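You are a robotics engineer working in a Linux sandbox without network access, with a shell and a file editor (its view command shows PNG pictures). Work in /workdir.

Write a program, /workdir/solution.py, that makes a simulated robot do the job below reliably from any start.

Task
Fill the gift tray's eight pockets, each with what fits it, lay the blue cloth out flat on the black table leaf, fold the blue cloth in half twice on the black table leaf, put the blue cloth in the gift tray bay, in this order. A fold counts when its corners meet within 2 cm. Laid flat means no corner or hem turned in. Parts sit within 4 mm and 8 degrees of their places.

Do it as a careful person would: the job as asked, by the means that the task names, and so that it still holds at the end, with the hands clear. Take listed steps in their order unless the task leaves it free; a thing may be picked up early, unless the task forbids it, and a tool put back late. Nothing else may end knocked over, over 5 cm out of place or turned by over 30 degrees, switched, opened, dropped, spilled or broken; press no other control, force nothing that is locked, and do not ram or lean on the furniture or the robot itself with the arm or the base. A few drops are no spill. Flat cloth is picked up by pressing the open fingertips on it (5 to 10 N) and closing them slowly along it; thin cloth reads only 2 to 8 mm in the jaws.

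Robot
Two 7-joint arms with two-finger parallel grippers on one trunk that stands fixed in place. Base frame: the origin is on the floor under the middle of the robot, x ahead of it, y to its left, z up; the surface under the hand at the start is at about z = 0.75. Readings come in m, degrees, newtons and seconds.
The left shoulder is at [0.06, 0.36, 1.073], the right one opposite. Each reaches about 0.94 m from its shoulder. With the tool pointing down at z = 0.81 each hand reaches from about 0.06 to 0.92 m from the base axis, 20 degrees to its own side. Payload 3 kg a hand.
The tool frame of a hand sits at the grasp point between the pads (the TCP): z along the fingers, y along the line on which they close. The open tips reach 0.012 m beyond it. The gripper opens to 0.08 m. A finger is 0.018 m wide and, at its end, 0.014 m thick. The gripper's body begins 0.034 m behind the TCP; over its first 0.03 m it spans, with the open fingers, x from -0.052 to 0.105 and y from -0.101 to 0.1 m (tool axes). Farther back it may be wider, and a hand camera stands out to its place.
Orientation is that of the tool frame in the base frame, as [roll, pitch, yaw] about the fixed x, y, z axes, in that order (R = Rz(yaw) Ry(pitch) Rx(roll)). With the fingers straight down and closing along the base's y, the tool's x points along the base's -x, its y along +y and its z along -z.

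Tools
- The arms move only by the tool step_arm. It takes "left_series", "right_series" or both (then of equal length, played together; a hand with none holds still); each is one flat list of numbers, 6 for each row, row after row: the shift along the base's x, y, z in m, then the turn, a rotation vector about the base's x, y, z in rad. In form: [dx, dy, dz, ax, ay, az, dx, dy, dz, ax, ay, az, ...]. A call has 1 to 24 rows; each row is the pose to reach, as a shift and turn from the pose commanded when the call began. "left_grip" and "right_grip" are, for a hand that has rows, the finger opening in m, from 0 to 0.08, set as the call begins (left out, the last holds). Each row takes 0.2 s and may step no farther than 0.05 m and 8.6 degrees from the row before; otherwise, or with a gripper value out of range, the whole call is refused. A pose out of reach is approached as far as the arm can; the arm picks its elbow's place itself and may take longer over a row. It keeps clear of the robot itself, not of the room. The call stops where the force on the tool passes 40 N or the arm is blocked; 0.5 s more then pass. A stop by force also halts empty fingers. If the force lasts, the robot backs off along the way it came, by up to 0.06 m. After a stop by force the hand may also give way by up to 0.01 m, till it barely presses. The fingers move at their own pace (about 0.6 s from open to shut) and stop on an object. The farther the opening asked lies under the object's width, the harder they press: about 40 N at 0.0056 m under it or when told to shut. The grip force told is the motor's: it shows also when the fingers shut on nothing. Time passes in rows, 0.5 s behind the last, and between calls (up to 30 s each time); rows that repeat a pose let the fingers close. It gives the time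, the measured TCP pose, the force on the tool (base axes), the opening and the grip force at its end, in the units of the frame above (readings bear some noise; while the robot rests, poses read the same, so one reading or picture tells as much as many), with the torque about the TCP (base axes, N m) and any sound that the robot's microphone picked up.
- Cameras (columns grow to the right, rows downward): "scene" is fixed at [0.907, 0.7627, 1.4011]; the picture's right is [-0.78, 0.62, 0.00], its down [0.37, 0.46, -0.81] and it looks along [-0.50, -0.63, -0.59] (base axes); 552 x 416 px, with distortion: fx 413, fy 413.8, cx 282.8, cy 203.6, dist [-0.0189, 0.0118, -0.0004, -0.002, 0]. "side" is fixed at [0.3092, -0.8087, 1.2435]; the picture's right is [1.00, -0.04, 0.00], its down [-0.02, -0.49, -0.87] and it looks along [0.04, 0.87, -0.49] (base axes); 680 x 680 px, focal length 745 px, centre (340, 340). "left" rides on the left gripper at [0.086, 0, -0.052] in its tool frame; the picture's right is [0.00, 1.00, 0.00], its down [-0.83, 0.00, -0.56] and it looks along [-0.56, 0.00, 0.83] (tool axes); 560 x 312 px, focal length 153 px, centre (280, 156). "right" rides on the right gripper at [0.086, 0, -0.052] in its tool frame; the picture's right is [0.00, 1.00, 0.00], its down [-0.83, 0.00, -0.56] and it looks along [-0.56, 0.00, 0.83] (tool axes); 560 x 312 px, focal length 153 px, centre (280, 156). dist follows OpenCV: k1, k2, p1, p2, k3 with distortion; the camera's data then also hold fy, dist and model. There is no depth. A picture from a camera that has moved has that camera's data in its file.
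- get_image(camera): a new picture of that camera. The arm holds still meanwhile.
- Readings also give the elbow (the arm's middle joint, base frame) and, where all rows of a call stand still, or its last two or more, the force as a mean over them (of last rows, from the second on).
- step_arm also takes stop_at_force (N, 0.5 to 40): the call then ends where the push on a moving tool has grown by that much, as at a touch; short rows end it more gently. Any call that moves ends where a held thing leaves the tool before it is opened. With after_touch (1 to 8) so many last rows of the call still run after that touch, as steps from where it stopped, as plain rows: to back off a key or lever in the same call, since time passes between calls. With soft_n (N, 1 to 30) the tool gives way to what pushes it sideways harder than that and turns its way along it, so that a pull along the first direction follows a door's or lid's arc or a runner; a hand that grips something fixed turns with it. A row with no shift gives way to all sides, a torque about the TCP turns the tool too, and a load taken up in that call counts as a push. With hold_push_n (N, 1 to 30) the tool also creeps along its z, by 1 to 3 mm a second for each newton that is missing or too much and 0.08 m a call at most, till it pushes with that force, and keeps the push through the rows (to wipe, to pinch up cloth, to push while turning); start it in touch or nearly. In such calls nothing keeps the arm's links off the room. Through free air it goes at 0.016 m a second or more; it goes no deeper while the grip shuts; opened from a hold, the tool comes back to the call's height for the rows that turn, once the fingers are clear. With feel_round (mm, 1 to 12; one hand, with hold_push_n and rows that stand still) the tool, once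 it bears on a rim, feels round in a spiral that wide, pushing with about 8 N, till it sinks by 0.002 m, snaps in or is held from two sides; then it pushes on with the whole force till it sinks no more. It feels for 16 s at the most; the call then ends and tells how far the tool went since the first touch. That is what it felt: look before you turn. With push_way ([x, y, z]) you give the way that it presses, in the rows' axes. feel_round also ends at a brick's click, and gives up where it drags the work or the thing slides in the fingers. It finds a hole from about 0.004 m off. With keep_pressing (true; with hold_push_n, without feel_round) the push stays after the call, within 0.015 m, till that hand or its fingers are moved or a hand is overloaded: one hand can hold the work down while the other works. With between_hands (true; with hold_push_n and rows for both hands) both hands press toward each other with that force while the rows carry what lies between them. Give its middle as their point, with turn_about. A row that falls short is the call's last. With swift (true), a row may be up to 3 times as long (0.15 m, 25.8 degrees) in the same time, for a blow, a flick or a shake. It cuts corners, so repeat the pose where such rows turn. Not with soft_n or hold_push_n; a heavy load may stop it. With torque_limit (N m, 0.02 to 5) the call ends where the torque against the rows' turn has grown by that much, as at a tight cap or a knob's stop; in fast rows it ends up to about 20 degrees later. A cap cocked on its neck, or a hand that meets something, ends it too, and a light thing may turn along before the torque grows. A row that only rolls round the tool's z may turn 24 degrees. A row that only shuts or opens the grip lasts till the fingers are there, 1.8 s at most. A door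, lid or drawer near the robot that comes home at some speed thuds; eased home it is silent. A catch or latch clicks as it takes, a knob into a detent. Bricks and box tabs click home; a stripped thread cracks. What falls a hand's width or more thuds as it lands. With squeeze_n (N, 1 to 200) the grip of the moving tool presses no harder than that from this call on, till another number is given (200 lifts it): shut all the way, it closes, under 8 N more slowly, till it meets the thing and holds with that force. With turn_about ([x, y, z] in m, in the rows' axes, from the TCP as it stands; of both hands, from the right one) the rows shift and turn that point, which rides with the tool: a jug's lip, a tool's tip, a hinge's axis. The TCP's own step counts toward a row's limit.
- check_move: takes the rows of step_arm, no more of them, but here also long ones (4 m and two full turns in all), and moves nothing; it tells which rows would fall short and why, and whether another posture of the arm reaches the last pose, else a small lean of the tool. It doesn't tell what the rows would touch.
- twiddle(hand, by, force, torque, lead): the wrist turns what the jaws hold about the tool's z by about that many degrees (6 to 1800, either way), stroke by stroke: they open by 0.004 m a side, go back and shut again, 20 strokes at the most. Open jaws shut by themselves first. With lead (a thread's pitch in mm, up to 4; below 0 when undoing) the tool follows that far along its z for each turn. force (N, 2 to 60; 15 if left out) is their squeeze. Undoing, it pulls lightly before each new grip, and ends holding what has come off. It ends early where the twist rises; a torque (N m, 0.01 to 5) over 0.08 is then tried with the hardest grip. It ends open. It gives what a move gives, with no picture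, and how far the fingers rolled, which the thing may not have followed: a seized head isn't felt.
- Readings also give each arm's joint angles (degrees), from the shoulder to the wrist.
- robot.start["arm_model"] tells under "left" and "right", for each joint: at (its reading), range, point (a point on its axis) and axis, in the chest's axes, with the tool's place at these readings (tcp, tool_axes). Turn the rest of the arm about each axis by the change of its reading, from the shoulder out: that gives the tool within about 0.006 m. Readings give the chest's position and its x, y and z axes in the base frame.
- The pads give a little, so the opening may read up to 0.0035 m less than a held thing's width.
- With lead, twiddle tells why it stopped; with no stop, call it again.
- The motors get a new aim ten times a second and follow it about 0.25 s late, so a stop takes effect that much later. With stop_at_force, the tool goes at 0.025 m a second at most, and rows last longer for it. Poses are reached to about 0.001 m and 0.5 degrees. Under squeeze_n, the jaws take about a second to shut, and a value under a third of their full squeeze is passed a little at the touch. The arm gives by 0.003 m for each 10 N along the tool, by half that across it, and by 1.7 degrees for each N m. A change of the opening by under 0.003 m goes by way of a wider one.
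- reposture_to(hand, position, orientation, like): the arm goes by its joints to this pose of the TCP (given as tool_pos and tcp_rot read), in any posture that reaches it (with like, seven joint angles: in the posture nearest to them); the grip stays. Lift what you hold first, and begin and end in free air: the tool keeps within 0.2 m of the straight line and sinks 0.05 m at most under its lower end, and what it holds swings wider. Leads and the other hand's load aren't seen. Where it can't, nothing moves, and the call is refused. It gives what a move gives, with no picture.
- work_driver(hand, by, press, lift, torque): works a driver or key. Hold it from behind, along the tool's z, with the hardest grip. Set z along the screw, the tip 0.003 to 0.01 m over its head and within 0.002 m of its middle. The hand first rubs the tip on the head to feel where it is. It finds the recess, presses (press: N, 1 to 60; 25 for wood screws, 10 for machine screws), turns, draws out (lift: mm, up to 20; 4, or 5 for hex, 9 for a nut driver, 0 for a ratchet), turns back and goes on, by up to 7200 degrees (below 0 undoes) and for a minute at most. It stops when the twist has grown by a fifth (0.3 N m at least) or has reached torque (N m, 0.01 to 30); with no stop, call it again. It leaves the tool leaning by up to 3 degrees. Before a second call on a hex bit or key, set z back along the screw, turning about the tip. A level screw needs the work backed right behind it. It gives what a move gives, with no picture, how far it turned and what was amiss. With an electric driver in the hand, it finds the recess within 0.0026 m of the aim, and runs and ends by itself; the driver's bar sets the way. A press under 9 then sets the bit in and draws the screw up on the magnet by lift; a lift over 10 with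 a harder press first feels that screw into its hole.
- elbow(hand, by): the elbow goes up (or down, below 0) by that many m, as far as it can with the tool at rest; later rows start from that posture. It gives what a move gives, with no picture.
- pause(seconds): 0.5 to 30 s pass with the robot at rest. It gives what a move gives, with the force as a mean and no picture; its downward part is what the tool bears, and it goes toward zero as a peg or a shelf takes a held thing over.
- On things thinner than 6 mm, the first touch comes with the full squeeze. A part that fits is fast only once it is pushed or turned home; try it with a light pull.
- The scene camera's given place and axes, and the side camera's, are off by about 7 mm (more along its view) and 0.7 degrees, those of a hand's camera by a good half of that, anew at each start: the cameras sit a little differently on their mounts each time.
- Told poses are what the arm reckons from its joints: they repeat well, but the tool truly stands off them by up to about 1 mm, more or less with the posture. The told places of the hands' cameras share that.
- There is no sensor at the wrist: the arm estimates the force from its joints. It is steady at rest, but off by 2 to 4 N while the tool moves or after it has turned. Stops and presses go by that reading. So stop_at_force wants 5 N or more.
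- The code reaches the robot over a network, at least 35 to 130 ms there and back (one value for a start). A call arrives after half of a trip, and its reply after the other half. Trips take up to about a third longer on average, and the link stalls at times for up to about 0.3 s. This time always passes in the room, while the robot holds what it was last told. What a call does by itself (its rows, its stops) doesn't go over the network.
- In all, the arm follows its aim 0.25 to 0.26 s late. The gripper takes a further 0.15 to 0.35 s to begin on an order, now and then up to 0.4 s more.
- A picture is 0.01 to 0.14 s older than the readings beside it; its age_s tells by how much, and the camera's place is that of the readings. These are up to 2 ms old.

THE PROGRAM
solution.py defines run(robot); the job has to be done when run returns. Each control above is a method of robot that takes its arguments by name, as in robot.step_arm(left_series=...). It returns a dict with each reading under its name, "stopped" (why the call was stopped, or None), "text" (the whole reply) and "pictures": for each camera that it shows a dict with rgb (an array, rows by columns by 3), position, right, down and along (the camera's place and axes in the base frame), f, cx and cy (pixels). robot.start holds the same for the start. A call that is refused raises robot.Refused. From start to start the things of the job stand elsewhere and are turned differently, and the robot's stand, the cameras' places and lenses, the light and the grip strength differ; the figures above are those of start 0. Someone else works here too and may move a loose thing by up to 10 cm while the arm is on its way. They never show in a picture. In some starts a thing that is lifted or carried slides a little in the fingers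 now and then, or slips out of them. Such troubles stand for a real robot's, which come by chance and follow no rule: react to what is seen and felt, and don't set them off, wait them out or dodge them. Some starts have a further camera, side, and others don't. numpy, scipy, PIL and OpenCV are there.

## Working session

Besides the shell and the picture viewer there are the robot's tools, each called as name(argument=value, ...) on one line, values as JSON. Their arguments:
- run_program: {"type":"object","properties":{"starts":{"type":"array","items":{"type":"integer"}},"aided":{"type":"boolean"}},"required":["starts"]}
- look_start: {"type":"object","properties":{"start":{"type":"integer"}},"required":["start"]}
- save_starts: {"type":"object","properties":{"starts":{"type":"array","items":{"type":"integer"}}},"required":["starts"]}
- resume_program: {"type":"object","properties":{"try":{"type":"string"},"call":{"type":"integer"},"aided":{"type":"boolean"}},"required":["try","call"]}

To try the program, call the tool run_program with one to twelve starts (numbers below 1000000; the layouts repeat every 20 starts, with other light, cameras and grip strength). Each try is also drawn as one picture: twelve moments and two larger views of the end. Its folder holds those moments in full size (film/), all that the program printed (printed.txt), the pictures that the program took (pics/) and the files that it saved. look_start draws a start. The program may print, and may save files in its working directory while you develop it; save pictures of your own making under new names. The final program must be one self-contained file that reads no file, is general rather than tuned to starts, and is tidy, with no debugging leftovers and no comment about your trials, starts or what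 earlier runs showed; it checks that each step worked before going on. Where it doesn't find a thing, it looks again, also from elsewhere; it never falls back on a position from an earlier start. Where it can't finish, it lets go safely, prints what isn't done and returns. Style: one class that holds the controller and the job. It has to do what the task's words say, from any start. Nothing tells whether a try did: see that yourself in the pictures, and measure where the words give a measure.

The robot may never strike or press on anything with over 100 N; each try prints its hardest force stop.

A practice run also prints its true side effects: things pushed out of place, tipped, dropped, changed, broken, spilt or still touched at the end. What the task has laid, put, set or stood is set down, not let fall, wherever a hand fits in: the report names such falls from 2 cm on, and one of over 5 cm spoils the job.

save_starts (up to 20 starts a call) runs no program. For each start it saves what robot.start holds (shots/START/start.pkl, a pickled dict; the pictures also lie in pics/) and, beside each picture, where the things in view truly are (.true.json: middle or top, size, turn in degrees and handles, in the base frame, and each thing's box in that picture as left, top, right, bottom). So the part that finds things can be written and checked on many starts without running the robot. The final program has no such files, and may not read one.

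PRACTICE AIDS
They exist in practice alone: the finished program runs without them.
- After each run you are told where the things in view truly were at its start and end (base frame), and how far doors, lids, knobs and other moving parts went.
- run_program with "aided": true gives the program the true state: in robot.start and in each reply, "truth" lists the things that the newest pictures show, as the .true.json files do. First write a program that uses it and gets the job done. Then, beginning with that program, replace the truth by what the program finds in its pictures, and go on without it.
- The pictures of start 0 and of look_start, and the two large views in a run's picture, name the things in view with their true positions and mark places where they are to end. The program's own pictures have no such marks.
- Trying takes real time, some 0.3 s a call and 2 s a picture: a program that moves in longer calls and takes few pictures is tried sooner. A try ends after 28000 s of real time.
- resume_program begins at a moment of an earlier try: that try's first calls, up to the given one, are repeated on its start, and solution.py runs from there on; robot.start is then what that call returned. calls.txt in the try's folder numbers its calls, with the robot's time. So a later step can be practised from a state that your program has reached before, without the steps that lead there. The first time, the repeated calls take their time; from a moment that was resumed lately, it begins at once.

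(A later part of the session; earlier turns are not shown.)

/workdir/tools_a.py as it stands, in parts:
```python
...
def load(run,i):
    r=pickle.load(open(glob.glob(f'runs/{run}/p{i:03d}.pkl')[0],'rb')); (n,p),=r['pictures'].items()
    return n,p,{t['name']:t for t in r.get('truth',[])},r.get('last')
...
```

```bash
cd /workdir; cat src/h_cloth.py
```

```text
    # ------------------------------------------------------------------ holding the cloth

    def level(self, hands, z, **options):
        return self.move({hand: [self.at_height(self.pose[hand], z)] for hand in hands}, **options)

    def stay(self, hands, **options):
        return self.move({hand: [self.pose[hand]] for hand in hands}, **options)

    def press(self, poses, opening, push):
        """Sets the fingertips on the cloth at these poses and presses them down."""
        if not self.travel({hand: self.at_height(pose, TOUCH + 0.05) for hand, pose in poses.items()}, grip=opening):
            return False
        self.level(poses, TOUCH + 0.006, step=0.005, stop_at_force=10)
        return (self.stay(poses, rest=3, hold_push_n=push)
                and all(np.linalg.norm((self.pose[hand] - pose)[:3]) < 0.02 for hand, pose in poses.items()))

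    def pinch(self, poses, opening=0.04, thickness=ONE_PLY):
        """Pinches the cloth up at these poses. If a hand has less than that in its jaws, all let go again."""
        if self.press(poses, opening, 7):
            self.stay(poses, rest=1, hold_push_n=7, grip=0, squeeze_n=7.5)
            self.stay(poses, rest=1, hold_push_n=4, grip=0, squeeze_n=30)
            if self.has_cloth(poses, thickness):
                return True
            self.smooth_out(poses, opening)
        self.level(poses, TRAVEL, step=0.02)
        return False

    def has_cloth(self, hands, thickness=ONE_PLY):
        return all(thickness < self.gap(hand) < 0.014 for hand in hands)

    def let_go(self, hands):
        self.stay(hands, grip=0.016)
        self.level(hands, TRAVEL, step=0.02)
        return True

    def smooth_out(self, hands, opening=0.042, draw=0.0):
        """Lets go by opening the fingers while they press, which undoes the pleat, and draws the cloth ahead."""
        self.stay(hands, rest=2, hold_push_n=5)
        self.stay(hands, rest=1, hold_push_n=5, grip=opening)
        if draw:
            self.move({hand: [self.pose[hand] + [draw, 0, 0, 0, 0]] for hand in hands}, step=0.006, hold_push_n=5)
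        self.level(hands, TRAVEL, step=0.02)
        return True

    def abreast(self, hold, station):
        """The poses of the holding hands, back to back about a station (x, y, z, bearing from right to left)."""
        bearing = station[3]
        return {hand: np.r_[station[:2] + SIDE[hand] * hold.span / 2 * self.heading(bearing), station[2],
                            (bearing - 180, hold.lean) if hand == "left" else (bearing, 0)] for hand in hold.hands}

    def carry(self, hold, *stations, step=0.02, **options):
        """Takes the hands through these stations. Tells whether they got there with the cloth."""
        way = []
        for station in stations:
            turns = int(abs(station[3] - hold.station[3]) / 7) + 2
            way += [self.abreast(hold, at) for at in np.linspace(hold.station, station, turns)[1:]]
            hold.station = np.array(station)
        return (self.move({hand: [poses[hand] for poses in way] for hand in hold.hands}, step=step, **options)
                and self.has_cloth(hold.hands))

    def lift(self, hold):
        x, y, z, bearing = hold.station
        return self.carry(hold, (x, y, max(z, TOUCH + hold.hang - 0.02), bearing), step=0.015)

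    def swing_down(self, hold, end, bearing, way=1, drag=0.05, floor=0.0):
        """Lays the hanging cloth down along an arc, so that it trails behind the hands, which stop at end."""
        ahead, angles = way * self.heading(bearing - 90), np.radians(np.arange(0, 91, 10))
        behind = 0.02 + hold.hang * (1 - np.sin(angles)) + (drag - 0.02) * (1 - angles / angles[-1])
        points = [(behind[0], hold.hang + 0.04)] + list(zip(behind, SKIM + (hold.hang - SKIM) * np.cos(angles)))
        stations = [np.r_[end - back * ahead, TOUCH + floor + z, bearing] for back, z in points + [(0, hold.low)]]
        return self.lift(hold) and self.carry(hold, stations[0], rest=2) and self.carry(hold, *stations[1:])

    def draw_on(self, hold, end):
        """Lowers the hanging cloth in front of the leaf and draws it on over the edge, which irons it."""
        edge, shoulder, skim = self.leaf[0] - LEAF[0] / 2, self.shoulder("left"), TOUCH + SKIM
        x = edge - np.clip((edge - STAND) / 4, 0.02, 0.035)
        y = min(end[1], shoulder[1] - 0.11 - np.sqrt(max(0, 0.27 ** 2 - (x - shoulder[0]) ** 2)))
        z = skim + 0.05 * (x < STAND + 0.05)
        return (self.lift(hold) and self.carry(hold, (x, y, TOUCH + hold.hang + 0.03, 90), rest=2)
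                and self.carry(hold, (x, y, z, 90), (edge, y, z, 90), (edge + 0.045, (y + end[1]) / 2, skim, 90),
                               (end[0] - 0.05, end[1], skim, 90), (*end, TOUCH + hold.low, 90)))

    def put_back(self):
        """Sets the cloth down on the leaf if a hand still holds it."""
        hands = [hand for hand in HANDS if self.has_cloth([hand])]
        if not hands:
            return
        self.level(HANDS, TABLE + 0.37, step=0.03)
        back = self.spot[0] - np.mean([self.pose[hand][0] for hand in hands])
        self.move({hand: [self.pose[hand] + [back, 0, 0, 0, 0]] for hand in HANDS}, step=0.03)
        hand = hands[-1]
        self.stay(set(HANDS) - {hand}, grip=0.04)
        self.make_room(hand)
        way = [np.r_[self.spot + [0, 0.07 + y * SIDE[hand]], z, -45 * SIDE[hand], 0]
               for y, z in ((-0.17, TABLE + 0.37), (-0.17, TABLE + 0.33), (0.15, TOUCH + SKIM), (0.18, TOUCH + 0.006))]
        if self.go(hand, *way, step=0.025) or self.pose[hand][0] > self.leaf[0] - 0.1:
            self.go(hand, self.at_height(self.pose[hand], TOUCH + 0.006), stop_at_force=10)
            self.smooth_out([hand])

    # ------------------------------------------------------------------ laying the cloth flat

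    def choose_hem(self, cloth, draped):
        """The two tips that most likely end one hem, for the left and the right hand. What trailed in a drape lies best."""
        choices = []
        for right, left in permutations(cloth.tips, 2):
            length = (left.index - right.index) % len(cloth.outline) * 0.001
            chord = left.place - right.place
            span = chord + CORNER_INSET * (self.heading(left.inward) - self.heading(right.inward))
            cost = min(right.doubt, 4) + min(left.doubt, 4) + self.chance.uniform(0, 0.8)
            cost += np.interp(length, (0.26, 0.3, 0.5), (0, 2.5, 6))
            cost += np.interp(np.linalg.norm(chord), (0.27, 0.31), (0, 6))
            cost += np.interp(np.linalg.norm(span), (0.08, 0.11, 0.125, 0.17), (12, 8, 1.5, 0))
            cost += 8 * draped * ((left.place + right.place) / 2 - cloth.middle)[0]
            choices.append((cost, left, right))
        return min(choices, key=lambda choice: choice[0])[1:]

    def slide(self, cloth, *way):
        """Presses on the cloth and takes it along a way of (place of its middle, turn). Returns its shape afterward."""
        depth = ndimage.distance_transform_edt(cloth.mask) - 500 * np.linalg.norm(cloth.spots - cloth.middle, axis=2)
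        pivot = cloth.spots.reshape(-1, 2)[depth.argmax()]
        hand = "left" if pivot[1] > 0.12 and self.strain("left", np.r_[pivot, TRAVEL, -45, 0]) < 0.3 else "right"
        turn = way[-1][1]
        yaw = self.wrap(-turn, self.bearing(self.spot - self.shoulder(hand)[:2]) - 45 * SIDE[hand] - turn / 2, 180)
        self.make_room(hand)
        if self.press({hand: np.r_[pivot, TOUCH, yaw, 0]}, np.clip(cloth.size[0] - 0.09, 0.03, 0.08), 6):
            self.go(hand, *(np.r_[self.to_base(np.r_[place, self.pose[hand][2], to, 0], np.r_[pivot - cloth.middle, 0]), yaw + to, 0]
                            for place, to in way), step=0.01, hold_push_n=7)
        self.level([hand], TRAVEL, step=0.02)
        self.cloth_at = self.pose[hand][:2]
        return self.see_cloth()

    def arrange(self, cloth, tips):
        """Turns and slides the cloth till the two tips lie abreast on the far side of the work spot. Returns them, or None."""
        goal = self.spot + [CLOTH / 2 - 0.025, 0]
        for _ in range(4):
            left, right = (tip.place for tip in tips)
            turn, middle = self.wrap(90 - self.bearing(left - right)), (left + right) / 2
            if abs(turn) < 25 and np.linalg.norm(middle - goal) < 0.08 and max(left[0], right[0]) < goal[0] + 0.035:
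                return tips
            turned = self.axes(np.r_[0, 0, 0, turn, 0])[:2, :2]
            way = [(self.spot + CLEAR, 0), (self.spot + CLEAR, turn)] if abs(turn) > 25 else []
            before, cloth = cloth, self.slide(cloth, *way, (goal - turned @ (middle - cloth.middle), turn))
            tips = [self.find_tip(cloth, cloth.middle + turned @ (tip.place - before.middle), tip.inward + turn) for tip in tips]
        return None

    def iron(self, cloth, side):
        """Slides the side of the cloth that faces that way out over the leaf's edge and back, which draws it flat."""
        turn = self.wrap(180 - side)
        if abs(turn) > 45:
            cloth = self.slide(cloth, (self.spot + CLEAR, 0), (self.spot + CLEAR, turn))
        turn = self.wrap(-cloth.yaw, 0, 90)
        out = np.array([self.leaf[0] - LEAF[0] / 2 + 0.035, self.spot[1]])
        return self.slide(cloth, (self.spot, turn), (out, turn), (out, turn), (out, turn), (self.spot + [0.01, 0], turn))

    def take_hem(self, cloth, tips):
        """Pinches both tips, deeper each time that a hand stays empty. Returns the hold, or None."""
        for depth in CORNER_INSET + np.array([0, 0.005, 0.012]):
            tips = self.arrange(cloth, tips)
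            if not tips:
                break
            left, right = (tip.place + depth * self.heading(tip.inward) for tip in tips)
            station = np.r_[(left + right) / 2, TOUCH, min(self.bearing(left - right), 110)]
            hold = Record(hands=HANDS, span=max(np.linalg.norm(left - right), 0.135), lean=0, hang=CLOTH, low=SKIM, station=station)
            if self.take_crease(hold, 0.04, ONE_PLY):
                return hold
            cloth = self.see_cloth()
            tips = [self.find_tip(cloth, tip.place, tip.inward) for tip in tips]
        return None

    def drape(self, cloth, tips):
        """Lifts the cloth by two tips, draws it taut between them and lays it out on the work spot. The hands land
        with a step backward, so that the hem ahead of them is not dragged under. Opposite corners are no use."""
        hold = self.take_hem(cloth, tips)
        if not (hold and self.lift(hold) and self.carry(hold, np.r_[self.spot, hold.station[2] + 0.04, 90])):
            return False
        hold.span = CLOTH
        slack = self.carry(hold, hold.station, step=0.004, stop_at_force=6)
        if slack and max(tip.doubt for tip in tips) < 3:
            return False
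        hold.span = self.pose["left"][1] - self.pose["right"][1] - 0.008
        end, self.cloth_at = self.spot + [0.085, 0], self.spot
        return (self.draw_on(hold, end) and self.carry(hold, np.r_[end - [0.012, 0], TOUCH + 0.002, 90], step=0.006)
                and self.smooth_out(HANDS, draw=0.02))

    def worst_side(self, cloth, ironed):
        """The way that the side of a nearly flat cloth faces where the most is missing, sparing those ironed already."""
        gaps = cloth.spots[~cloth.mask & (self.outside(cloth.spots, cloth.centre, cloth.size, cloth.yaw) < 0)] - cloth.centre
        missing = {}
        for side, size in zip(cloth.yaw + np.arange(0, 360, 90), np.tile(cloth.size, 2)):
            area = (gaps @ self.heading(side) > size / 2 - 0.04).sum() * 1e-6 + max(0, CLOTH + 0.003 - size) * CLOTH / 2
            missing[side] = area / 4 ** sum(abs(self.wrap(side - done)) < 45 for done in ironed)
        return max(missing, key=missing.get)

    def lay_flat(self):
        """Drapes the cloth by one hem after another, then irons what is still turned in. Returns its shape, or None."""
        cloth, ironed = self.see_cloth(), []
        for _ in range(24):
            if self.is_flat(cloth):
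                return cloth
            if len(ironed) < 4 and cloth.area > 0.78 * CLOTH ** 2 and cloth.size[1] < CLOTH + 0.025:
                side = self.worst_side(cloth, ironed)
                cloth, ironed = self.iron(cloth, side), [done + 180 - side for done in ironed + [side]]
            else:
                if not self.drape(cloth, self.choose_hem(cloth, bool(ironed))):
                    self.put_back()
                cloth, ironed = self.see_cloth(), [180]
        return None

    # ------------------------------------------------------------------ folding and packing the cloth

    def take_crease(self, hold, opening, thickness):
        """Pinches a pleat up at the hold's station; the hands line up apart before they close in."""
        above = self.at_height(hold.station, TRAVEL)
        if len(hold.hands) > 1 and hold.span < 0.18:
            self.travel(self.abreast(Record(**{**vars(hold), "span": 0.24}), above), grip=opening)
            self.move({hand: [pose] for hand, pose in self.abreast(hold, above).items()}, step=0.015)
        return self.pinch(self.abreast(hold, hold.station), opening, thickness)

    def fold_once(self, cloth):
        """Lifts the flat cloth by its middle line and lays it down doubled, aslant for the next fold."""
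        bearing = self.wrap(cloth.yaw, 90, 90)
        middle = cloth.centre - 0.0045 * self.heading(bearing - 90)
        hold = Record(hands=HANDS, span=CLOTH - 0.045, lean=0, hang=0.11, low=0.012, station=np.r_[middle, TOUCH, bearing])
        return (self.take_crease(hold, 0.036, ONE_PLY) and self.swing_down(hold, self.spot + [0.035, 0.06], 135)
                and self.let_go(HANDS))

    def fold_again(self, strip):
        """Lifts both plies of the strip by its middle and lays it down doubled, with the new crease standing up."""
        bearing = self.wrap(strip.yaw, 90, 180)
        middle = strip.centre - 0.005 * self.heading(bearing - 90) - 0.003 * self.heading(bearing)
        hold = Record(hands=HANDS, span=0.102, lean=-16, hang=0.1, low=0.005, station=np.r_[middle, TOUCH, bearing])
        done = (self.take_crease(hold, 0.066, TWO_PLIES) and self.draw_on(hold, self.spot + [0.03, 0])
                and self.let_go(HANDS))
        if not any(self.has_cloth([hand]) for hand in HANDS):
            hold.span = 0.24
            self.carry(hold, self.at_height(hold.station, TRAVEL))
        return done

    def fold(self):
        """Lays the cloth flat and folds it twice, afresh if a fold comes out crooked. Returns its shape, or None."""
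        for _ in range(4):
            cloth = self.lay_flat()
            if cloth is None:
                return None
            for step, was, wanted in ((self.fold_once, self.is_flat, self.is_strip), (self.fold_again, self.is_strip, self.is_square)):
                for _ in range(3):
                    if was(cloth):
                        if not step(cloth):
                            self.put_back()
                        cloth = self.see_cloth()
                if not wanted(cloth):
                    break
            else:
                return cloth
        return None

    def move_folded(self, cloth, middle, yaw, floor):
        """Takes the folded cloth by its standing crease and lays it down about middle, the crease toward yaw."""
        ahead = self.wrap(cloth.yaw, 0, 90)
        own = (cloth.outline - cloth.centre) @ np.c_[self.heading(ahead), self.heading(ahead + 90)]
        crease = cloth.centre + (own[np.abs(own[:, 1]) < 0.02, 0].max() - 0.015) * self.heading(ahead)
        hold = Record(hands=["right"], span=0, lean=0, hang=0.095, low=0.012, station=np.r_[crease, TOUCH, ahead + 90])
        return (self.take_crease(hold, 0.06, TWO_PLIES)
                and self.swing_down(hold, middle + 0.05 * self.heading(yaw), yaw + 90, floor=floor) and self.let_go(hold.hands))
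```

```bash
cd /workdir; cat src/f_parts.py
```

```text
    # ------------------------------------------------------------------ the parts

    def seat(self, name, turn=0.0):
        """The pose of the part's body in its pocket, turned by that much against the tray."""
        part = PARTS[name]
        spot = part.pocket - self.heading(turn) * (part.nose or (0,))[0] / 2
        return np.r_[self.to_base(self.tray, np.r_[spot, TRAY_FLOOR]), self.tray[3] + turn, 0]

    def holding_pose(self, hand, name, pose, grip):
        """Where the hand is when it holds the part, lying at that pose, by its top."""
        z = pose[2] + PARTS[name].body[2] - GRIP_DEPTH + self.heading(abs(grip.lean)) @ (TIP, 0.005)
        return self.hand_pose(hand, np.r_[pose[:2], z], pose[3] + grip.turn, grip.lean)

    def grip_strain(self, hand, name, pose, grip):
        held = self.holding_pose(hand, name, pose, grip)
        return max(self.strain(hand, held), self.strain(hand, held + HOVER))

    def clutter(self, name, pose, view):
        """The spots round a part where the fingers would meet the cloth or another part."""
        spots = self.grid(pose[:2], (0.14, 0.14), 0.002)
        colours = [CLOTH_COLOUR] + [part.colour for other, part in PARTS.items() if other != name]
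        chart = self.chart(view, np.max([self.likeness(view, colour) for colour in colours], 0), spots, TABLE + 0.015)
        return spots[(chart > 0.6) & (self.outside(spots, pose, PARTS[name].body, pose[3]) > 0.002)]

    def grips(self, hand, name, pose, clutter):
        """The ways in which that hand can pick the part up, each with a cost."""
        part = PARTS[name]
        for turn, lean in product(range(0, 360, 180 if part.nose else 90 if part.turns else 15), LEANS):
            grip = Record(hand=hand, turn=turn, lean=lean, width=part.body[1 - turn // 90 % 2])
            strain = self.grip_strain(hand, name, pose, grip)
            if strain < 1:
                yaw = pose[3] + turn
                crowd = np.clip(0.004 - self.outside(clutter, pose, (0.018, grip.width + 0.042), yaw), 0, 0.008).sum()
                palm = self.to_base(np.r_[pose[:3], yaw, 0], self.box((-0.06, 0.03), (-0.1, 0.1), (0,)))
                beyond = max(0, palm[:, 0].max() - self.leaf[0] - LEAF[0] / 2 - 0.03)
                grip.cost = 4 * strain + abs(lean) / 10 + 20 * crowd + 60 * beyond + abs(self.wrap(yaw, 20) - 20) / 400
                grip.cost += sum(0.2 + 0.6 * (abs(self.wrap(tried[3] - yaw)) < 40) + 0.3 * (tried[4] == lean)
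                                 for by, tried in self.failed[name] if by == hand)
                yield grip

    def seats(self, name, grip):
        """The turns against the tray with which the right hand can set the part in, each after its cost."""
        part = PARTS[name]
        for jaws, half in product(part.jaws, (0, 180)):
            turn = (jaws + half - grip.turn) % 360
            strain = self.grip_strain("right", name, self.seat(name, turn), grip)
            if strain < 1 and grip.lean >= -8 and (not part.turns or turn % (360 // part.turns) == 0):
                yield 4 * strain + 0.3 * (jaws != part.jaws[0]) + 2 * bool(part.nose and turn), turn

    def plan_grip(self, name, pose, clutter):
        """The best grip: one that takes the part to its pocket, or one that first moves it to a better spot."""
        least = min((cost + abs(lean) / 10 for turn, lean in product(range(0, 360, 90), LEANS)
                     for cost, _ in self.seats(name, Record(turn=turn, lean=lean))), default=0)
        plans = []
        for hand in HANDS:
            for grip in self.grips(hand, name, pose, clutter):
                ways = [(least + 1.2, None)] + (list(self.seats(name, grip)) if hand == "right" else [])
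                plans += [Record(**{**vars(grip), "cost": grip.cost + cost, "seat": turn}) for cost, turn in ways]
        direct = [plan for plan in plans if plan.seat is not None and self.moved.count(name) > 1]
        return min(direct or plans, key=lambda plan: plan.cost, default=None)

    def inspect(self, name, hand, yaw):
        """Looks down on where the part was seen. Returns its pose and the view, or None."""
        self.make_room(hand)
        for _ in range(3):
            self.travel({hand: self.lookout(hand, self.seen[name], 0.18, yaw)}, grip=0.08, rest=1)
            view = self.look(hand)
            pose, score = self.spot_part(name, view, self.seen[name][:2], (0.3, 0.3))
            if score < 0.5:
                break
            moved = np.linalg.norm(pose[:2] - self.seen[name][:2])
            self.seen[name] = pose
            if moved < 0.03:
                pose = self.point_nose(name, self.fit_part(name, [view], pose)[0], view)
                return pose, view
        del self.seen[name]
        return None

    def pick(self, name):
        """Picks the part up. Returns the grip, or None if the hand is still empty."""
        grip, view = self.plan_grip(name, self.seen[name], np.zeros((0, 2))), None
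        for _ in range(2):
            if grip and (view is None or view.hand != grip.hand):
                found = self.inspect(name, grip.hand, np.clip(self.wrap(self.seen[name][3] + grip.turn), -45, 90))
                if not found:
                    return None
                pose, view = found
                if grip.hand == "left" and not self.mount["left"].any():
                    self.calibrate_left(name, pose)
                    pose = self.fit_part(name, [view], pose, reaches=(7, 4, 2))[0]
                grip = self.plan_grip(name, pose, self.clutter(name, pose, view))
        if not grip:
            self.push_into_reach(self.seen.pop(name))
            return None
        if grip.seat is None:
            grip.spot = self.free_spot(grip.hand)
        above = self.holding_pose(grip.hand, name, pose, grip) + HOVER
        if view.hand == grip.hand and self.travel({grip.hand: above}, grip=grip.width + 0.014, rest=1):
            pose = self.measure(name, pose, [view, self.look(grip.hand)])
            if pose is not None and self.close_on(name, pose, grip):
                return grip
        self.failed[name].append((grip.hand, above))
        if len(self.failed[name]) % 2 == 0:
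            del self.seen[name]
        return None

    def push_into_reach(self, pose):
        """Pushes a part ahead that lies too close under a shoulder to be gripped."""
        hand = "left" if pose[1] > 0 else "right"
        if np.linalg.norm(pose[:2] - self.shoulder(hand)[:2]) < 0.3:
            behind = np.r_[pose[:2] - [0.035, 0], TOUCH + 0.005, 0, 35]
            self.make_room(hand)
            self.travel({hand: behind + [0.1, 0, 0.06, 0, 0]}, grip=0.012)
            self.go(hand, behind + HOVER, behind, behind + [0.09, 0, 0, 0, 0], step=0.02, stop_at_force=12)

    def measure(self, name, pose, views):
        """The part's exact pose from a view from above and a slanting one; None if they disagree."""
        on_leaf, share = self.fit_part(name, views, self.at_height(pose, TABLE + 0.001))
        if share < 0.7:
            seeds = [pose, np.r_[self.spot_part(name, views[1], pose[:2], (0.14, 0.14))[0][:3], pose[3:]]]
            raised, better = self.fit_part(name, views, pose, (0.01, 0.01, 0.03, 10, 15), seeds=seeds, reaches=(6, 4, 3, 2))
            if better > 0.6 and TABLE + 0.002 < raised[2] < TABLE + 0.035:
                return raised
        return self.at_height(on_leaf, TABLE) if share > 0.55 else None

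    def close_on(self, name, pose, grip):
        """Goes down on the part, shuts the fingers, notes how it lies between them, and lifts."""
        hand, held = grip.hand, self.holding_pose(grip.hand, name, pose, grip)
        held[3] = self.wrap(held[3], self.pose[hand][3])
        if self.lower(hand, held + HOVER / 3) and self.lower(hand, held, step=0.005, stop_at_force=9):
            self.go(hand, grip=0, squeeze_n=200)
            grip.pose, grip.tool = pose, np.r_[self.measured(hand)[0], self.pose[hand][3:]]
            grip.sight = self.sight(name, grip, self.look(hand))
            if grip.sight is not None and abs(grip.sight) < 0.007:
                return self.go(hand, held + HOVER / 2, step=0.007) or self.go(hand, held + HOVER)
            self.go(hand, grip=grip.width + 0.014)
        self.go(hand, self.at_height(self.pose[hand], TRAVEL))
        return False

    def carried(self, grip):
        """The pose of the held part if it has not slid."""
        now = np.r_[self.measured(grip.hand)[0], self.pose[grip.hand][3:]]
        return np.r_[self.to_base(now, self.to_own(grip.tool, grip.pose[:3]) * [1, 0, 1]), now[3] - grip.turn, 0]

    def sight(self, name, grip, view):
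        """How far the held part seems shifted from where it should be; None if it is gone."""
        if abs(self.gap(grip.hand) + 0.0015 - grip.width) > 0.003:
            return None
        expected = self.carried(grip)
        beyond = self.to_base(self.pose[grip.hand], self.box((0.012, 0.06), (-0.03, 0.03), (-0.004, 0.02)))
        pose, share = self.fit_part(name, [view], expected, (0.005, 0.005, 0, 0, 0), hidden=[beyond], reaches=(7, 4, 2.5))
        return (pose - expected)[:2] @ self.heading(self.pose[grip.hand][3]) if share > 0.4 else None

    def holds(self, name, grip, view):
        """Whether the part is still in the fingers the way it was gripped."""
        sight = self.sight(name, grip, view)
        return sight is not None and abs(sight - grip.sight) < 0.0011 * max(2, self.moved.count(name) + 1)

    def free_spot(self, hand):
        """A bare spot on the leaf that both hands reach."""
        self.make_room(hand)
        self.travel({hand: self.lookout(hand, (self.leaf[0], 0.12), 0.3)})
        view, spots = self.look(hand), self.grid((self.leaf[0], 0.1), (0.4, 0.8), 0.004)
        bare = (self.chart(view, self.bare(view), spots, TABLE) > 0.5) & (self.outside(spots, self.leaf, LEAF) < -0.01)
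        room = 0.004 * ndimage.distance_transform_edt(bare & (self.outside(spots, self.tray, TRAY, self.tray[3]) > 0))
        far = np.max([np.linalg.norm(spots - self.shoulder(h)[:2], axis=2) for h in HANDS], 0)
        score = np.minimum(room, 0.075) - 0.05 * far - np.maximum(far - 0.73, 0)
        return spots.reshape(-1, 2)[score.argmax()]

    def set_down(self, name, grip):
        """Sets the held part back, or on its new spot, turned so that the right hand can pack it from there."""
        hand, pose = grip.hand, grip.pose
        if grip.seat is None:
            poses = [np.r_[grip.spot, TABLE, self.tray[3] + turn, 0] for turn in (0, 180, 90, 270)]
            pose = min(poses, key=lambda at: round(self.grip_strain(hand, name, at, grip), 1))
        held = self.holding_pose(hand, name, pose, grip)
        self.travel({hand: held + HOVER / 2})
        self.go(hand, held - HOVER / 40, step=0.004, stop_at_force=6)
        self.go(hand, grip=grip.width + 0.014)
        self.go(hand, self.at_height(self.pose[hand], TRAVEL))
        self.seen[name] = pose
        self.moved.append(name)

    def insert(self, name, grip):
        """Carries the held part to its pocket and sets it in. Tells whether it did."""
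        hand = grip.hand
        for _ in range(3):
            held = self.holding_pose(hand, name, self.seat(name, grip.seat), grip)
            if not self.travel({hand: held + HOVER}, rest=1):
                return False
            view = self.look(hand)
            if not self.holds(name, grip, view):
                return False
            pose, share = self.fit_tray([view], self.tray, self.solids(name, self.carried(grip)), reaches=(4, 2))
            if share > 0.65:
                self.tray = pose
                break
            self.find_tray()
        else:
            return False
        goal = self.holding_pose(hand, name, self.seat(name, grip.seat), grip)
        goal[3] = self.wrap(goal[3], held[3])
        goal[:2] -= self.carried(grip)[:2] - self.measured(hand)[0][:2]
        if not self.sink(name, goal):
            return False
        self.go(hand, grip=grip.width + 0.0035)
        self.go(hand, self.pose[hand] + HOVER / 2, held + HOVER, rest=1)
        return True

    def sink(self, name, goal):
        """Lowers the held part into its pocket, feeling round for it if the part lands on the rim."""
        hand, over = "right", goal[2] + FOAM_TOP - TRAY_FLOOR + 0.003
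        tips = self.heading(abs(goal[4])) @ (TIP, 0.009) + 0.0012
        lowest = max(goal[2], TABLE + tips + (FOAM_TOP if PARTS[name].nose else TRAY_RIM))
        for shift in ((0, 0), (2, 0), (-2, 0), (0, 1.5), (0, -1.5), (4, 0), (-4, 0), (2, 1.5), (-2, -1.5)):
            if not self.settle(hand, np.r_[self.to_base(goal, np.r_[shift, 0] / 1000)[:2], over, goal[3:]]) or self.empty(hand):
                return False
            for _ in range(2):
                self.lower(hand, self.at_height(self.pose[hand], lowest), step=0.002, stop_at_force=6)
                if self.measured(hand)[0][2] < lowest + 0.0012:
                    return True
            if self.measured(hand)[0][2] < goal[2] + (0.0025 if PARTS[name].nose else 0.004):
                return True
            self.go(hand, self.at_height(self.pose[hand], over))
        return False

    def seated(self, name, view):
        """Whether the view from above shows the part in its pocket."""
        part = PARTS[name]
        for turn in (0, 180) if part.nose else (0,):
            seat = self.seat(name, turn)
            pose, share = self.fit_part(name, [view], seat, (0.005, 0.005, 0, 5, 0), FOAM_TOP - TRAY_FLOOR, reaches=(2,))
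            patch, z = self.grid(seat[:2], (0.016, 0.016), 0.002), seat[2] + part.body[2]
            colour = self.likeness(view, part.colour)
            if name in ("hook box", "screw vial"):
                colour = self.likeness(view, ((90, 375), (0, 0.45), (1.2, 2)))
            if (share > 0.5 and self.chart(view, colour, patch, z).mean() > 0.3
                    and np.linalg.norm((pose - seat)[:2]) < 0.0035 and abs(pose[3] - seat[3]) < 6
                    and self.point_nose(name, seat, view)[3] == seat[3]):
                return True
        return False

    def check_pockets(self, names):
        """Looks down on the foam and notes which of these parts sit in their pockets."""
        self.make_room("right")
        doubted = set(names)
        self.packed |= doubted
        for attempt in range(3):
            spot = np.multiply(PARTS[min(doubted)].pocket, attempt > 0) + [0, np.mean(FOAM_Y) * (attempt == 0)]
            self.travel({"right": self.lookout("right", self.to_base(self.tray, np.r_[spot, 0]), 0.165 + 0.01 * attempt)}, rest=1)
            view = self.look("right")
            pose = self.spot_tray(view, self.tray)
            if pose is None or self.fit_tray([view], pose, reaches=(2,))[1] < 0.55:
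                self.find_tray()
                continue
            self.tray = pose
            doubted = {name for name in doubted if not self.seated(name, view)}
            if not doubted:
                break
        self.packed -= doubted

    def pack(self, name):
        """One try at bringing the part nearer to its pocket or into it."""
        grip = self.pick(name)
        if not grip:
            return
        del self.seen[name]
        if grip.seat is not None and (self.insert(name, grip) or self.empty(grip.hand)):
            self.check_pockets([name])
        elif not self.empty(grip.hand):
            self.set_down(name, grip)

    def fill_pockets(self):
        surveys = 0
        for name in PARTS:
            for _ in range(8):
                if name not in self.seen:
                    self.survey(surveys)
                    surveys += 1
                if name in self.seen:
                    self.pack(name)
                if name in self.packed:
                    break
```

```bash
cd /workdir; cat devlog.py exp2.py solution.py sol_full.py; cat tmp/last.sh; ls runs 2>/dev/null | tail -5; ls
```

```text
import pickle, time, numpy as np, functools, traceback
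import core
from core import *
np.set_printoptions(precision=4,suppress=True,linewidth=200)
LOG=None
def log(*a):
    global LOG
    LOG=LOG or open('log.txt','w'); print(*a,file=LOG,flush=True)
def short(x):
    if isinstance(x,Record): return f'v{x.n}' if hasattr(x,'rgb') else 'cloth' if hasattr(x,'outline') else '{'+', '.join(f'{k}={short(v)}' for k,v in vars(x).items())+'}'
    if isinstance(x,np.ndarray): return str(np.round(x,4).tolist()) if x.size<13 else f'arr{x.shape}'
    if isinstance(x,(list,tuple)): return '('+', '.join(map(short,x[:8]))+')'
    if isinstance(x,dict): return '{'+', '.join(f'{k}:{short(v)}' for k,v in x.items())+'}'
    if isinstance(x,(float,np.floating)): return f'{x:.4g}'
    return str(x)
class Spy:
    def __init__(s,r): s.r=r; s.n=0; s.calls=0; s.last={}; s.T={t['name']:t for t in r.start.get('truth',[])}; s.g=None; s.Refused=r.Refused; s.start=r.start
    def __getattr__(s,k):
        f=getattr(s.r,k)
        def call(**a):
            r=f(**a); s.calls+=1
            if k=='get_image':
                s.T.update({t['name']:t for t in r.get('truth',[])})
                pickle.dump({**r,'last':s.last,'state':s.g and {k:v for k,v in vars(s.g).items() if k in('mount','leaf','tray','packed','pose','spot')}},open(f'p{s.n:03d}.pkl','wb')); s.n+=1
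            elif 'left_tool_pos' in r:
                s.last={k:v for k,v in r.items() if k not in('truth','text','pictures')}
                hs=[h for h in HANDS if h+'_series' in a or a.get('hand')==h]
                log('      .',s.calls,r['clock'],*[f"{h[0]} {r[h+'_tool_pos']} F{r[h+'_force']} g{r[h+'_finger_gap']}" for h in hs],{k:v for k,v in a.items() if 'series' not in k} or '',('STOP '+str(r['stopped'])) if r['stopped'] else '',{k:v for k,v in r.items() if not k.startswith(('left','right','chest')) and k not in('text','truth','pictures','clock','stopped')} or '')
            return r
        return call
QUIET='wrap heading bearing axes tool_turn to_base to_own at_height box shoulder hand_pose strain measured gap move send go travel settle in_reach lookout park make_room look camera project shade likeness bare grid chart outside contrast body nose solids along part_outline tray_outline find_edges fit near_bottle seat holding_pose grip_strain clutter grips seats carried run unit'.split()
def make(robot,quiet=()):
    spy=Spy(robot); g=GiftTrayPacker(spy); spy.g=g; g.depth=0
    look=g.look
    def lk(h): v=look(h); v.n=spy.n-1; return v
    g.look=lk
    def wrapf(k,f):
        def w(*a,**kw):
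            g.depth+=1
            try: r=f(*a,**kw)
            finally: g.depth-=1
            if not(k=='spot_part' and r[1]<0.3): log(' '*g.depth+k,short(a),'->',short(r),f'@{spy.calls}')
            return r
        return w
    for k in dir(GiftTrayPacker):
        if k[0]!='_' and k.islower() and k not in QUIET and k not in quiet: setattr(g,k,wrapf(k,getattr(g,k)))
    return g
def resume(robot,run,**k):
    import glob
    g=make(robot,quiet=CQ); f=sorted(glob.glob(f'/workdir/runs/{run}*/p[0-9]*.pkl'))[-1]; d=pickle.load(open(f,'rb')); st=d['state']
    for key in('mount','leaf','tray'): setattr(g,key,st[key])
    g.packed=set(PARTS); g.cloth_at=g.leaf.copy()
    for h in HANDS:
        p,R=g.measured(h); y,l,_=Rotation.from_matrix(R.as_matrix()*[-1,1,-1]).as_euler('ZYX',degrees=True); g.pose[h]=g.hand_pose(h,p,y,l)
    return watch(g)
CQ='stay level tips trace cloth_mask has_cloth abreast fills corner_pose lift'.split()
def watch(g):
    see=g.see_cloth
    def sc(label=''):
        c=see(); t=g.robot.T.get('blue cloth')
        if t:
            q=np.array(t['own_corners']); c.Q=q[:,:2]; I=lambda a:str((np.array(a)*1e3).round().astype(int).tolist()).replace(' ','')
            kind='FLAT' if GiftTrayPacker.is_flat(g,c) else 'STRIP' if GiftTrayPacker.is_strip(g,c) else 'SQUARE' if GiftTrayPacker.is_square(g,c) else '?'
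            D=np.linalg.norm(q[:,None]-q,axis=2); sides=D[range(4),[1,2,3,0]]
            if D.max()<.05: o=q-q.mean(0); x=['s',I(o[:,0]),'t',I(o[:,1]),'z',I(q[:,2]-.75),'MAX',I(D.max())]
            elif np.sort(sides)[1]<.03 and c.size[1]>.22:
                y=g.wrap(c.yaw,45,180); o=g.to_own(np.r_[c.centre,.75,y,0],q); x=['s',I(o[:,0]),'t',I(o[:,1]),'z',I(o[:,2])]
            else: x=[I(sides),*[f"{np.linalg.norm(c.Q-p.place,axis=1).argmin() if np.linalg.norm(c.Q-p.place,axis=1).min()<.012 else '-'}:{p.doubt:.1f}" for p in c.tips if p.doubt<5]]
            log('see' if getattr(g,'quiet_see',0) else 'SEE',g.robot.n-1,label+kind,f'@{g.robot.calls}',t['lies_open'],round(c.area/.0625,2),I(c.size),round(c.area/c.size.prod(),2),f"z{(t['top_z']-.75)*1e3:.0f}",*x)
        return c
    g.see_cloth=sc
    ch=g.choose_hem
    def choose(c,last):
        l,r=ch(c,last); N=lambda p:np.linalg.norm(c.Q-p.place,axis=1).argmin() if np.linalg.norm(c.Q-p.place,axis=1).min()<.012 else '-'
        if hasattr(c,'Q'): log('NOTE hem',N(l),N(r))
        return l,r
    g.choose_hem=choose
    th=g.take_hem
    def take(*a):
        g.quiet_see=True; h=th(*a); g.quiet_see=False
        if h: log('NOTE held',round(h.span,3),[g.gap(x) for x in HANDS],f'@{g.robot.calls}')
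        return h
    g.take_hem=take
    ir=g.iron
    def iron(c,side):
        log('NOTE iron',round(g.wrap(side))); g.quiet_see=True; ir(c,side); g.quiet_see=False; return g.see_cloth()
    g.iron=iron
    for k in 'fold_once fold_again put_back move_folded'.split():
        def w(*a,f=getattr(g,k),k=k,**kw): log('NOTE',k); return f(*a,**kw)
        setattr(g,k,w)
    for k in 'pinch take_hem carry find_tip'.split():
        def w(*a,f=getattr(g,k),k=k,**kw):
            r=f(*a,**kw)
            if not r and not(k=='carry' and (a[0].span==.24 or 'stop_at_force' in kw)): log('NOTE no',k,f'@{g.robot.calls}',[g.gap(h) for h in HANDS],(g.reading['stopped'] or '')[:80])
            return r
        setattr(g,k,w)
    return g
from devlog import *
from exp import snap
U=lambda v: v/np.linalg.norm(v)
def rub(g,hand,a,b,f,op=.002,yaw=None):
    g.make_room(hand); yaw=g.wrap(g.bearing(b-a)+90,-30*SIDE[hand],180) if yaw is None else yaw
    ok=g.press({hand:np.r_[a,TOUCH,yaw,0]},op,f); ok2=g.go(hand,np.r_[b,g.pose[hand][2:]],step=.004,hold_push_n=f); g.level([hand],TRAVEL,step=.02)
    log('NOTE rub',f,ok,ok2)
def stroke(g,a,b,f,gap=.135,op=.002,pin=12,lean=0):
    e=U(b-a); hand='left' if e[1]>0 else 'right'; o=OTHER[hand]
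    hold=Record(hands=HANDS,span=gap,lean=lean,station=np.r_[a-e*gap/2,TOUCH,g.wrap(g.bearing(e),90,180)]); above=g.at_height(hold.station,TRAVEL)
    g.travel(g.abreast(Record(**{**vars(hold),'span':.24}),above),grip=op); g.move({h:[p] for h,p in g.abreast(hold,above).items()},step=.015)
    ok=g.press(g.abreast(hold,hold.station),op,f); g.stay([o],rest=2,hold_push_n=pin,keep_pressing=True)
    ok2=g.go(hand,np.r_[b,g.pose[hand][2:]],step=.004,hold_push_n=f); g.level(HANDS,TRAVEL,step=.02)
    g.move({h:[p] for h,p in g.abreast(Record(**{**vars(hold),'span':.24}),above).items()})
    log('NOTE stroke',f,ok,ok2)
def box_corner(g,c,q):
    K=g.to_base(np.r_[c.centre,0,c.yaw,0],g.box(*np.outer(c.size/2,(-1,1)),(0,)))[:,:2]; k=K[np.linalg.norm(K-q,axis=1).argmin()]; return k,U(c.centre-k)
def crease_hold(g,c,back):
    ahead = g.wrap(c.yaw, 0, 90); own = (c.outline - c.centre) @ np.c_[g.heading(ahead), g.heading(ahead + 90)]
    crease = c.centre + (own[np.abs(own[:, 1]) < 0.02, 0].max() - back) * g.heading(ahead)
    return Record(hands=["right"], span=0, lean=0, hang=0.095, low=0.012, station=np.r_[crease, TOUCH, ahead + 90])
def profile(g,c):
    g.travel({'right':np.r_[c.middle+[0,-.055],TABLE+.035,90,0]},grip=.08); g.look('right')
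def sweep(g,c,a=.03,op=.045,t=-.03,f=7,n=5):
    h=crease_hold(g,c,a-op/2); ah=h.station[3]-90; h.station[:2]+=t*g.heading(ah+90); R=['right']
    if not g.press(g.abreast(h,h.station),op,f): return None
    for k in range(1,n+1):
        h.station[:2]-=op/2/n*g.heading(ah)
        g.go('right',np.r_[h.station[:2],g.pose['right'][2:]],hold_push_n=f,grip=op*(1-k/n),squeeze_n=30)
    g.stay(R,rest=1,hold_push_n=4,grip=0,squeeze_n=30)
    return h
import sys; sys.path.insert(0,'/workdir')
from exp2 import *
def run(robot):
    try:
        g=resume(robot,'047_start79'); g.choose_spot(); c=g.see_cloth(); R=['right']
        for t in(-.03,-.03,-.045,-.045):
            h=sweep(g,c,t=t)
            snap(g,'pinch'); g.look('right'); g.lift(h); g.carry(h,h.station+[0,0,.06,0],rest=2); snap(g,'hang'); g.look('right')
            g.swing_down(h,g.spot+[.05,t],90); g.look('right'); g.let_go(R); c=g.see_cloth()
            if c.size[1]>.16: break
    except Exception: log(traceback.format_exc()); print('EXC')
import sys; sys.path.insert(0,'/workdir')
from exp import *
def run(robot):
    t=time.time(); g=watch(make(robot,CQ))
    try:
        g.run(); log('NOTE packed',len(g.packed),g.robot.calls)
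        c=g.fold()
        if c:
            B=g.to_base(g.tray,[0,BAY_Y,0])[:2]; g.nyaw=g.wrap(g.tray[3],0,90)
            if not g.move_folded(c,B,g.nyaw,TRAY_FLOOR): g.put_back()
            g.travel({'right':g.lookout('right',B,.22)}); snap(g,'bay','right')
    except Exception: log(traceback.format_exc()); print('EXC')
    print(len(g.packed),round(time.time()-t),g.robot.calls)
cd /workdir; n=$(ls runs | sort | tail -1); python3 cm.py $n ${1:-6} | sed 's/; /\n     /g; s/ gaps / /; s/s,t,z//' | cut -c1-170
048_start79
049_start64
050_start79
051_start79
052_start79
__pycache__
build.py
cm.py
core.py
cs.py
cv.py
dev0.py
devlog.py
ed.py
exp.py
exp2.py
lg.py
off.py
pics
runs
sh.py
shc.py
shots
show.py
sol_full.py
solution.py
src
start0
su.py
tmp
tools_a.py
zoom.py
zoom2.py
```

```bash
cd /workdir; ls runs/047_start79 | grep -v '^p[0-9]' | head; python3 - <<'E'
import pickle,glob
fs=sorted(glob.glob('runs/047_start79/p[0-9]*.pkl'))
for f in fs[-5:]:
    d=pickle.load(open(f,'rb'))
    for t in d.get('truth',[]):
        if 'cloth' in t['name'] or 'bay' in t['name']: print(f,t)
E
grep -h 'SEE\|NOTE' runs/047_start79/log.txt runs/047_start61/log.txt | cut -c1-170 | tail -50
```

```text
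calls.txt
film
film.png
log.txt
pics
printed.txt
solution.py
runs/047_start79/p082.pkl {'name': 'blue cloth', 'centre': [0.551, 0.007, 0.751], 'corners': [[0.675, -0.116, 0.751], [0.669, 0.125, 0.752], [0.43, 0.127, 0.751], [0.431, -0.112, 0.751]], 'top_z': 0.758, 'own_corners': [[0.675, -0.116, 0.751], [0.669, 0.125, 0.752], [0.43, 0.127, 0.751], [0.431, -0.112, 0.751]], 'lies_open': 0.97}
runs/047_start79/p082.pkl {'name': 'gift tray bay', 'top': [0.519, -0.33, 0.753], 'size': [0.176, 0.158], 'yaw': 87.0}
runs/047_start79/p083.pkl {'name': 'blue cloth', 'centre': [0.542, 0.006, 0.751], 'corners': [[0.669, 0.115, 0.752], [0.431, 0.135, 0.751], [0.416, -0.107, 0.751], [0.657, -0.124, 0.751]], 'top_z': 0.76, 'own_corners': [[0.657, -0.124, 0.751], [0.669, 0.115, 0.752], [0.431, 0.135, 0.751], [0.416, -0.107, 0.751]], 'lies_open': 0.96}
runs/047_start79/p083.pkl {'name': 'gift tray bay', 'top': [0.519, -0.33, 0.753], 'size': [0.176, 0.158], 'yaw': 87.0}
runs/047_start79/p084.pkl {'name': 'blue cloth', 'centre': [0.544, 0.029, 0.752], 'corners': [[0.671, -0.018, 0.762], [0.502, 0.158, 0.762], [0.419, 0.078, 0.751], [0.591, -0.1, 0.751]], 'top_z': 0.763, 'own_corners': [[0.591, -0.1, 0.751], [0.423, 0.077, 0.751], [0.419, 0.078, 0.751], [0.585, -0.099, 0.751]], 'lies_open': 0.5}
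runs/047_start79/p084.pkl {'name': 'gift tray bay', 'top': [0.519, -0.33, 0.753], 'size': [0.176, 0.158], 'yaw': 87.0}
runs/047_start79/p085.pkl {'name': 'blue cloth', 'centre': [0.541, 0.007, 0.754], 'corners': [[0.609, 0.065, 0.753], [0.489, 0.07, 0.751], [0.473, -0.043, 0.751], [0.597, -0.055, 0.765]], 'top_z': 0.773, 'own_corners': [[0.473, -0.043, 0.751], [0.48, -0.042, 0.752], [0.481, -0.045, 0.752], [0.486, -0.054, 0.751]], 'lies_open': 0.25}
runs/047_start79/p085.pkl {'name': 'gift tray bay', 'top': [0.519, -0.33, 0.753], 'size': [0.176, 0.158], 'yaw': 87.0}
runs/047_start79/p086.pkl {'name': 'blue cloth', 'centre': [0.525, -0.33, 0.758], 'corners': [[0.585, -0.272, 0.766], [0.463, -0.265, 0.755], [0.458, -0.389, 0.757], [0.582, -0.39, 0.756]], 'top_z': 0.774, 'own_corners': [[0.458, -0.389, 0.757], [0.472, -0.379, 0.758], [0.482, -0.388, 0.757], [0.46, -0.388, 0.756]], 'lies_open': 0.26}
runs/047_start79/p086.pkl {'name': 'gift tray bay', 'top': [0.519, -0.33, 0.753], 'size': [0.176, 0.158], 'yaw': 87.0}
NOTE move_folded
NOTE snap 86 bay @375 gaps [16.0, 16.0] s,t,z [-10, 4, 14, -8] [-3, 7, -1, -2] [7, 8, 7, 6] max 24 top 24 0.26
NOTE packed 7 485
SEE 120 ? @488 0.26 0.26 [124,197] 0.67 z49 [99,61,102,114] 2:2.7 -:3.6 0:0.0 -:0.7
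NOTE hem 2 0
NOTE no pinch @519 [0.0092, 0.0399] 
NOTE no pinch @534 [0.0399, 0.0399] 
NOTE no pinch @548 [0.0214, 0.0403] 
NOTE no take_hem @551 [0.0214, 0.08] 
NOTE put_back
SEE 126 ? @553 0.25 0.25 [111,224] 0.64 z39 [60,133,118,96] -:4.6 -:2.5 -:4.1 2:0.4
NOTE hem 2 -
NOTE held 0.166 [0.0027, 0.0038] @568
SEE 129 ? @585 0.39 0.38 [147,280] 0.57 z30 [80,199,148,209] 0:3.5 3:0.0
NOTE hem 0 3
NOTE no pinch @605 [0.0399, 0.0399] 
NOTE held 0.159 [0.0025, 0.0021] @616
SEE 132 ? @631 0.66 0.65 [198,248] 0.83 z21 [128,242,198,232] 2:0.6 3:4.1 0:0.3 1:0.0
NOTE hem 2 1
NOTE held 0.176 [0.0021, 0.0019] @647
SEE 134 ? @663 0.91 0.91 [244,248] 0.94 z13 [227,239,223,240] 0:1.2 1:0.8 2:0.8 3:1.1
NOTE iron -1
SEE 137 ? @687 0.74 0.73 [229,248] 0.81 z26 [166,211,231,235] 2:1.4 3:1.2 0:0.9 1:0.7
NOTE hem 2 1
NOTE held 0.175 [0.0021, 0.0019] @714
SEE 140 ? @729 0.92 0.9 [244,247] 0.94 z12 [223,239,222,241] 0:1.4 1:0.2 2:0.6 3:0.3
NOTE iron -1
SEE 143 ? @748 0.73 0.72 [229,249] 0.79 z25 [160,208,233,236] 2:0.6 3:0.3 0:1.8 1:0.3
NOTE hem 2 1
NOTE held 0.175 [0.0023, 0.0019] @771
SEE 146 ? @786 0.89 0.88 [240,248] 0.92 z13 [227,239,206,241] 0:2.0 1:0.6 2:0.0 3:0.7
NOTE iron 87
SEE 149 ? @805 0.87 0.86 [238,248] 0.91 z16 [227,241,229,208] 3:0.6 0:1.7 1:1.6 2:0.0
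NOTE iron 90
SEE 152 ? @824 0.8 0.79 [229,249] 0.87 z24 [225,239,172,231] 2:0.1 3:0.4 0:1.6 1:0.4
NOTE iron -6
SEE 155 ? @843 0.83 0.82 [236,246] 0.88 z21 [226,242,212,203] 0:1.4 1:0.7 2:0.2 3:0.3
NOTE hem 3 2
NOTE held 0.154 [0.0019, 0.0017] @857
SEE 157 FLAT @872 0.96 0.95 [246,250] 0.97 z10 [232,245,238,242] 1:0.6 2:0.4 3:0.0 0:0.2
NOTE fold_once
SEE 158 STRIP @885 0.49 0.48 [127,253] 0.94 z22 s [-62,-55,-61,-56] t [116,-116,-122,122] z [10,6,6,1]
NOTE fold_again
NOTE no pinch @896 [0.0661, 0.0657] 
NOTE put_back
SEE 159 STRIP @900 0.49 0.48 [126,248] 0.96 z15 s [-63,-58,-61,-55] t [112,-114,-119,124] z [9,7,6,1]
NOTE fold_again
SEE 160 SQUARE @916 0.25 0.24 [128,128] 0.9 z26 s [11,0,-2,-8] t [-5,-2,-3,10] z [13,1,2,1] MAX 27
NOTE move_folded
NOTE snap 161 bay @928 gaps [15.8, 15.8] s,t,z [14, -2, -2, -9] [-6, -2, -4, 12] [20, 6, 7, 12] max 30 top 28 0.24
```

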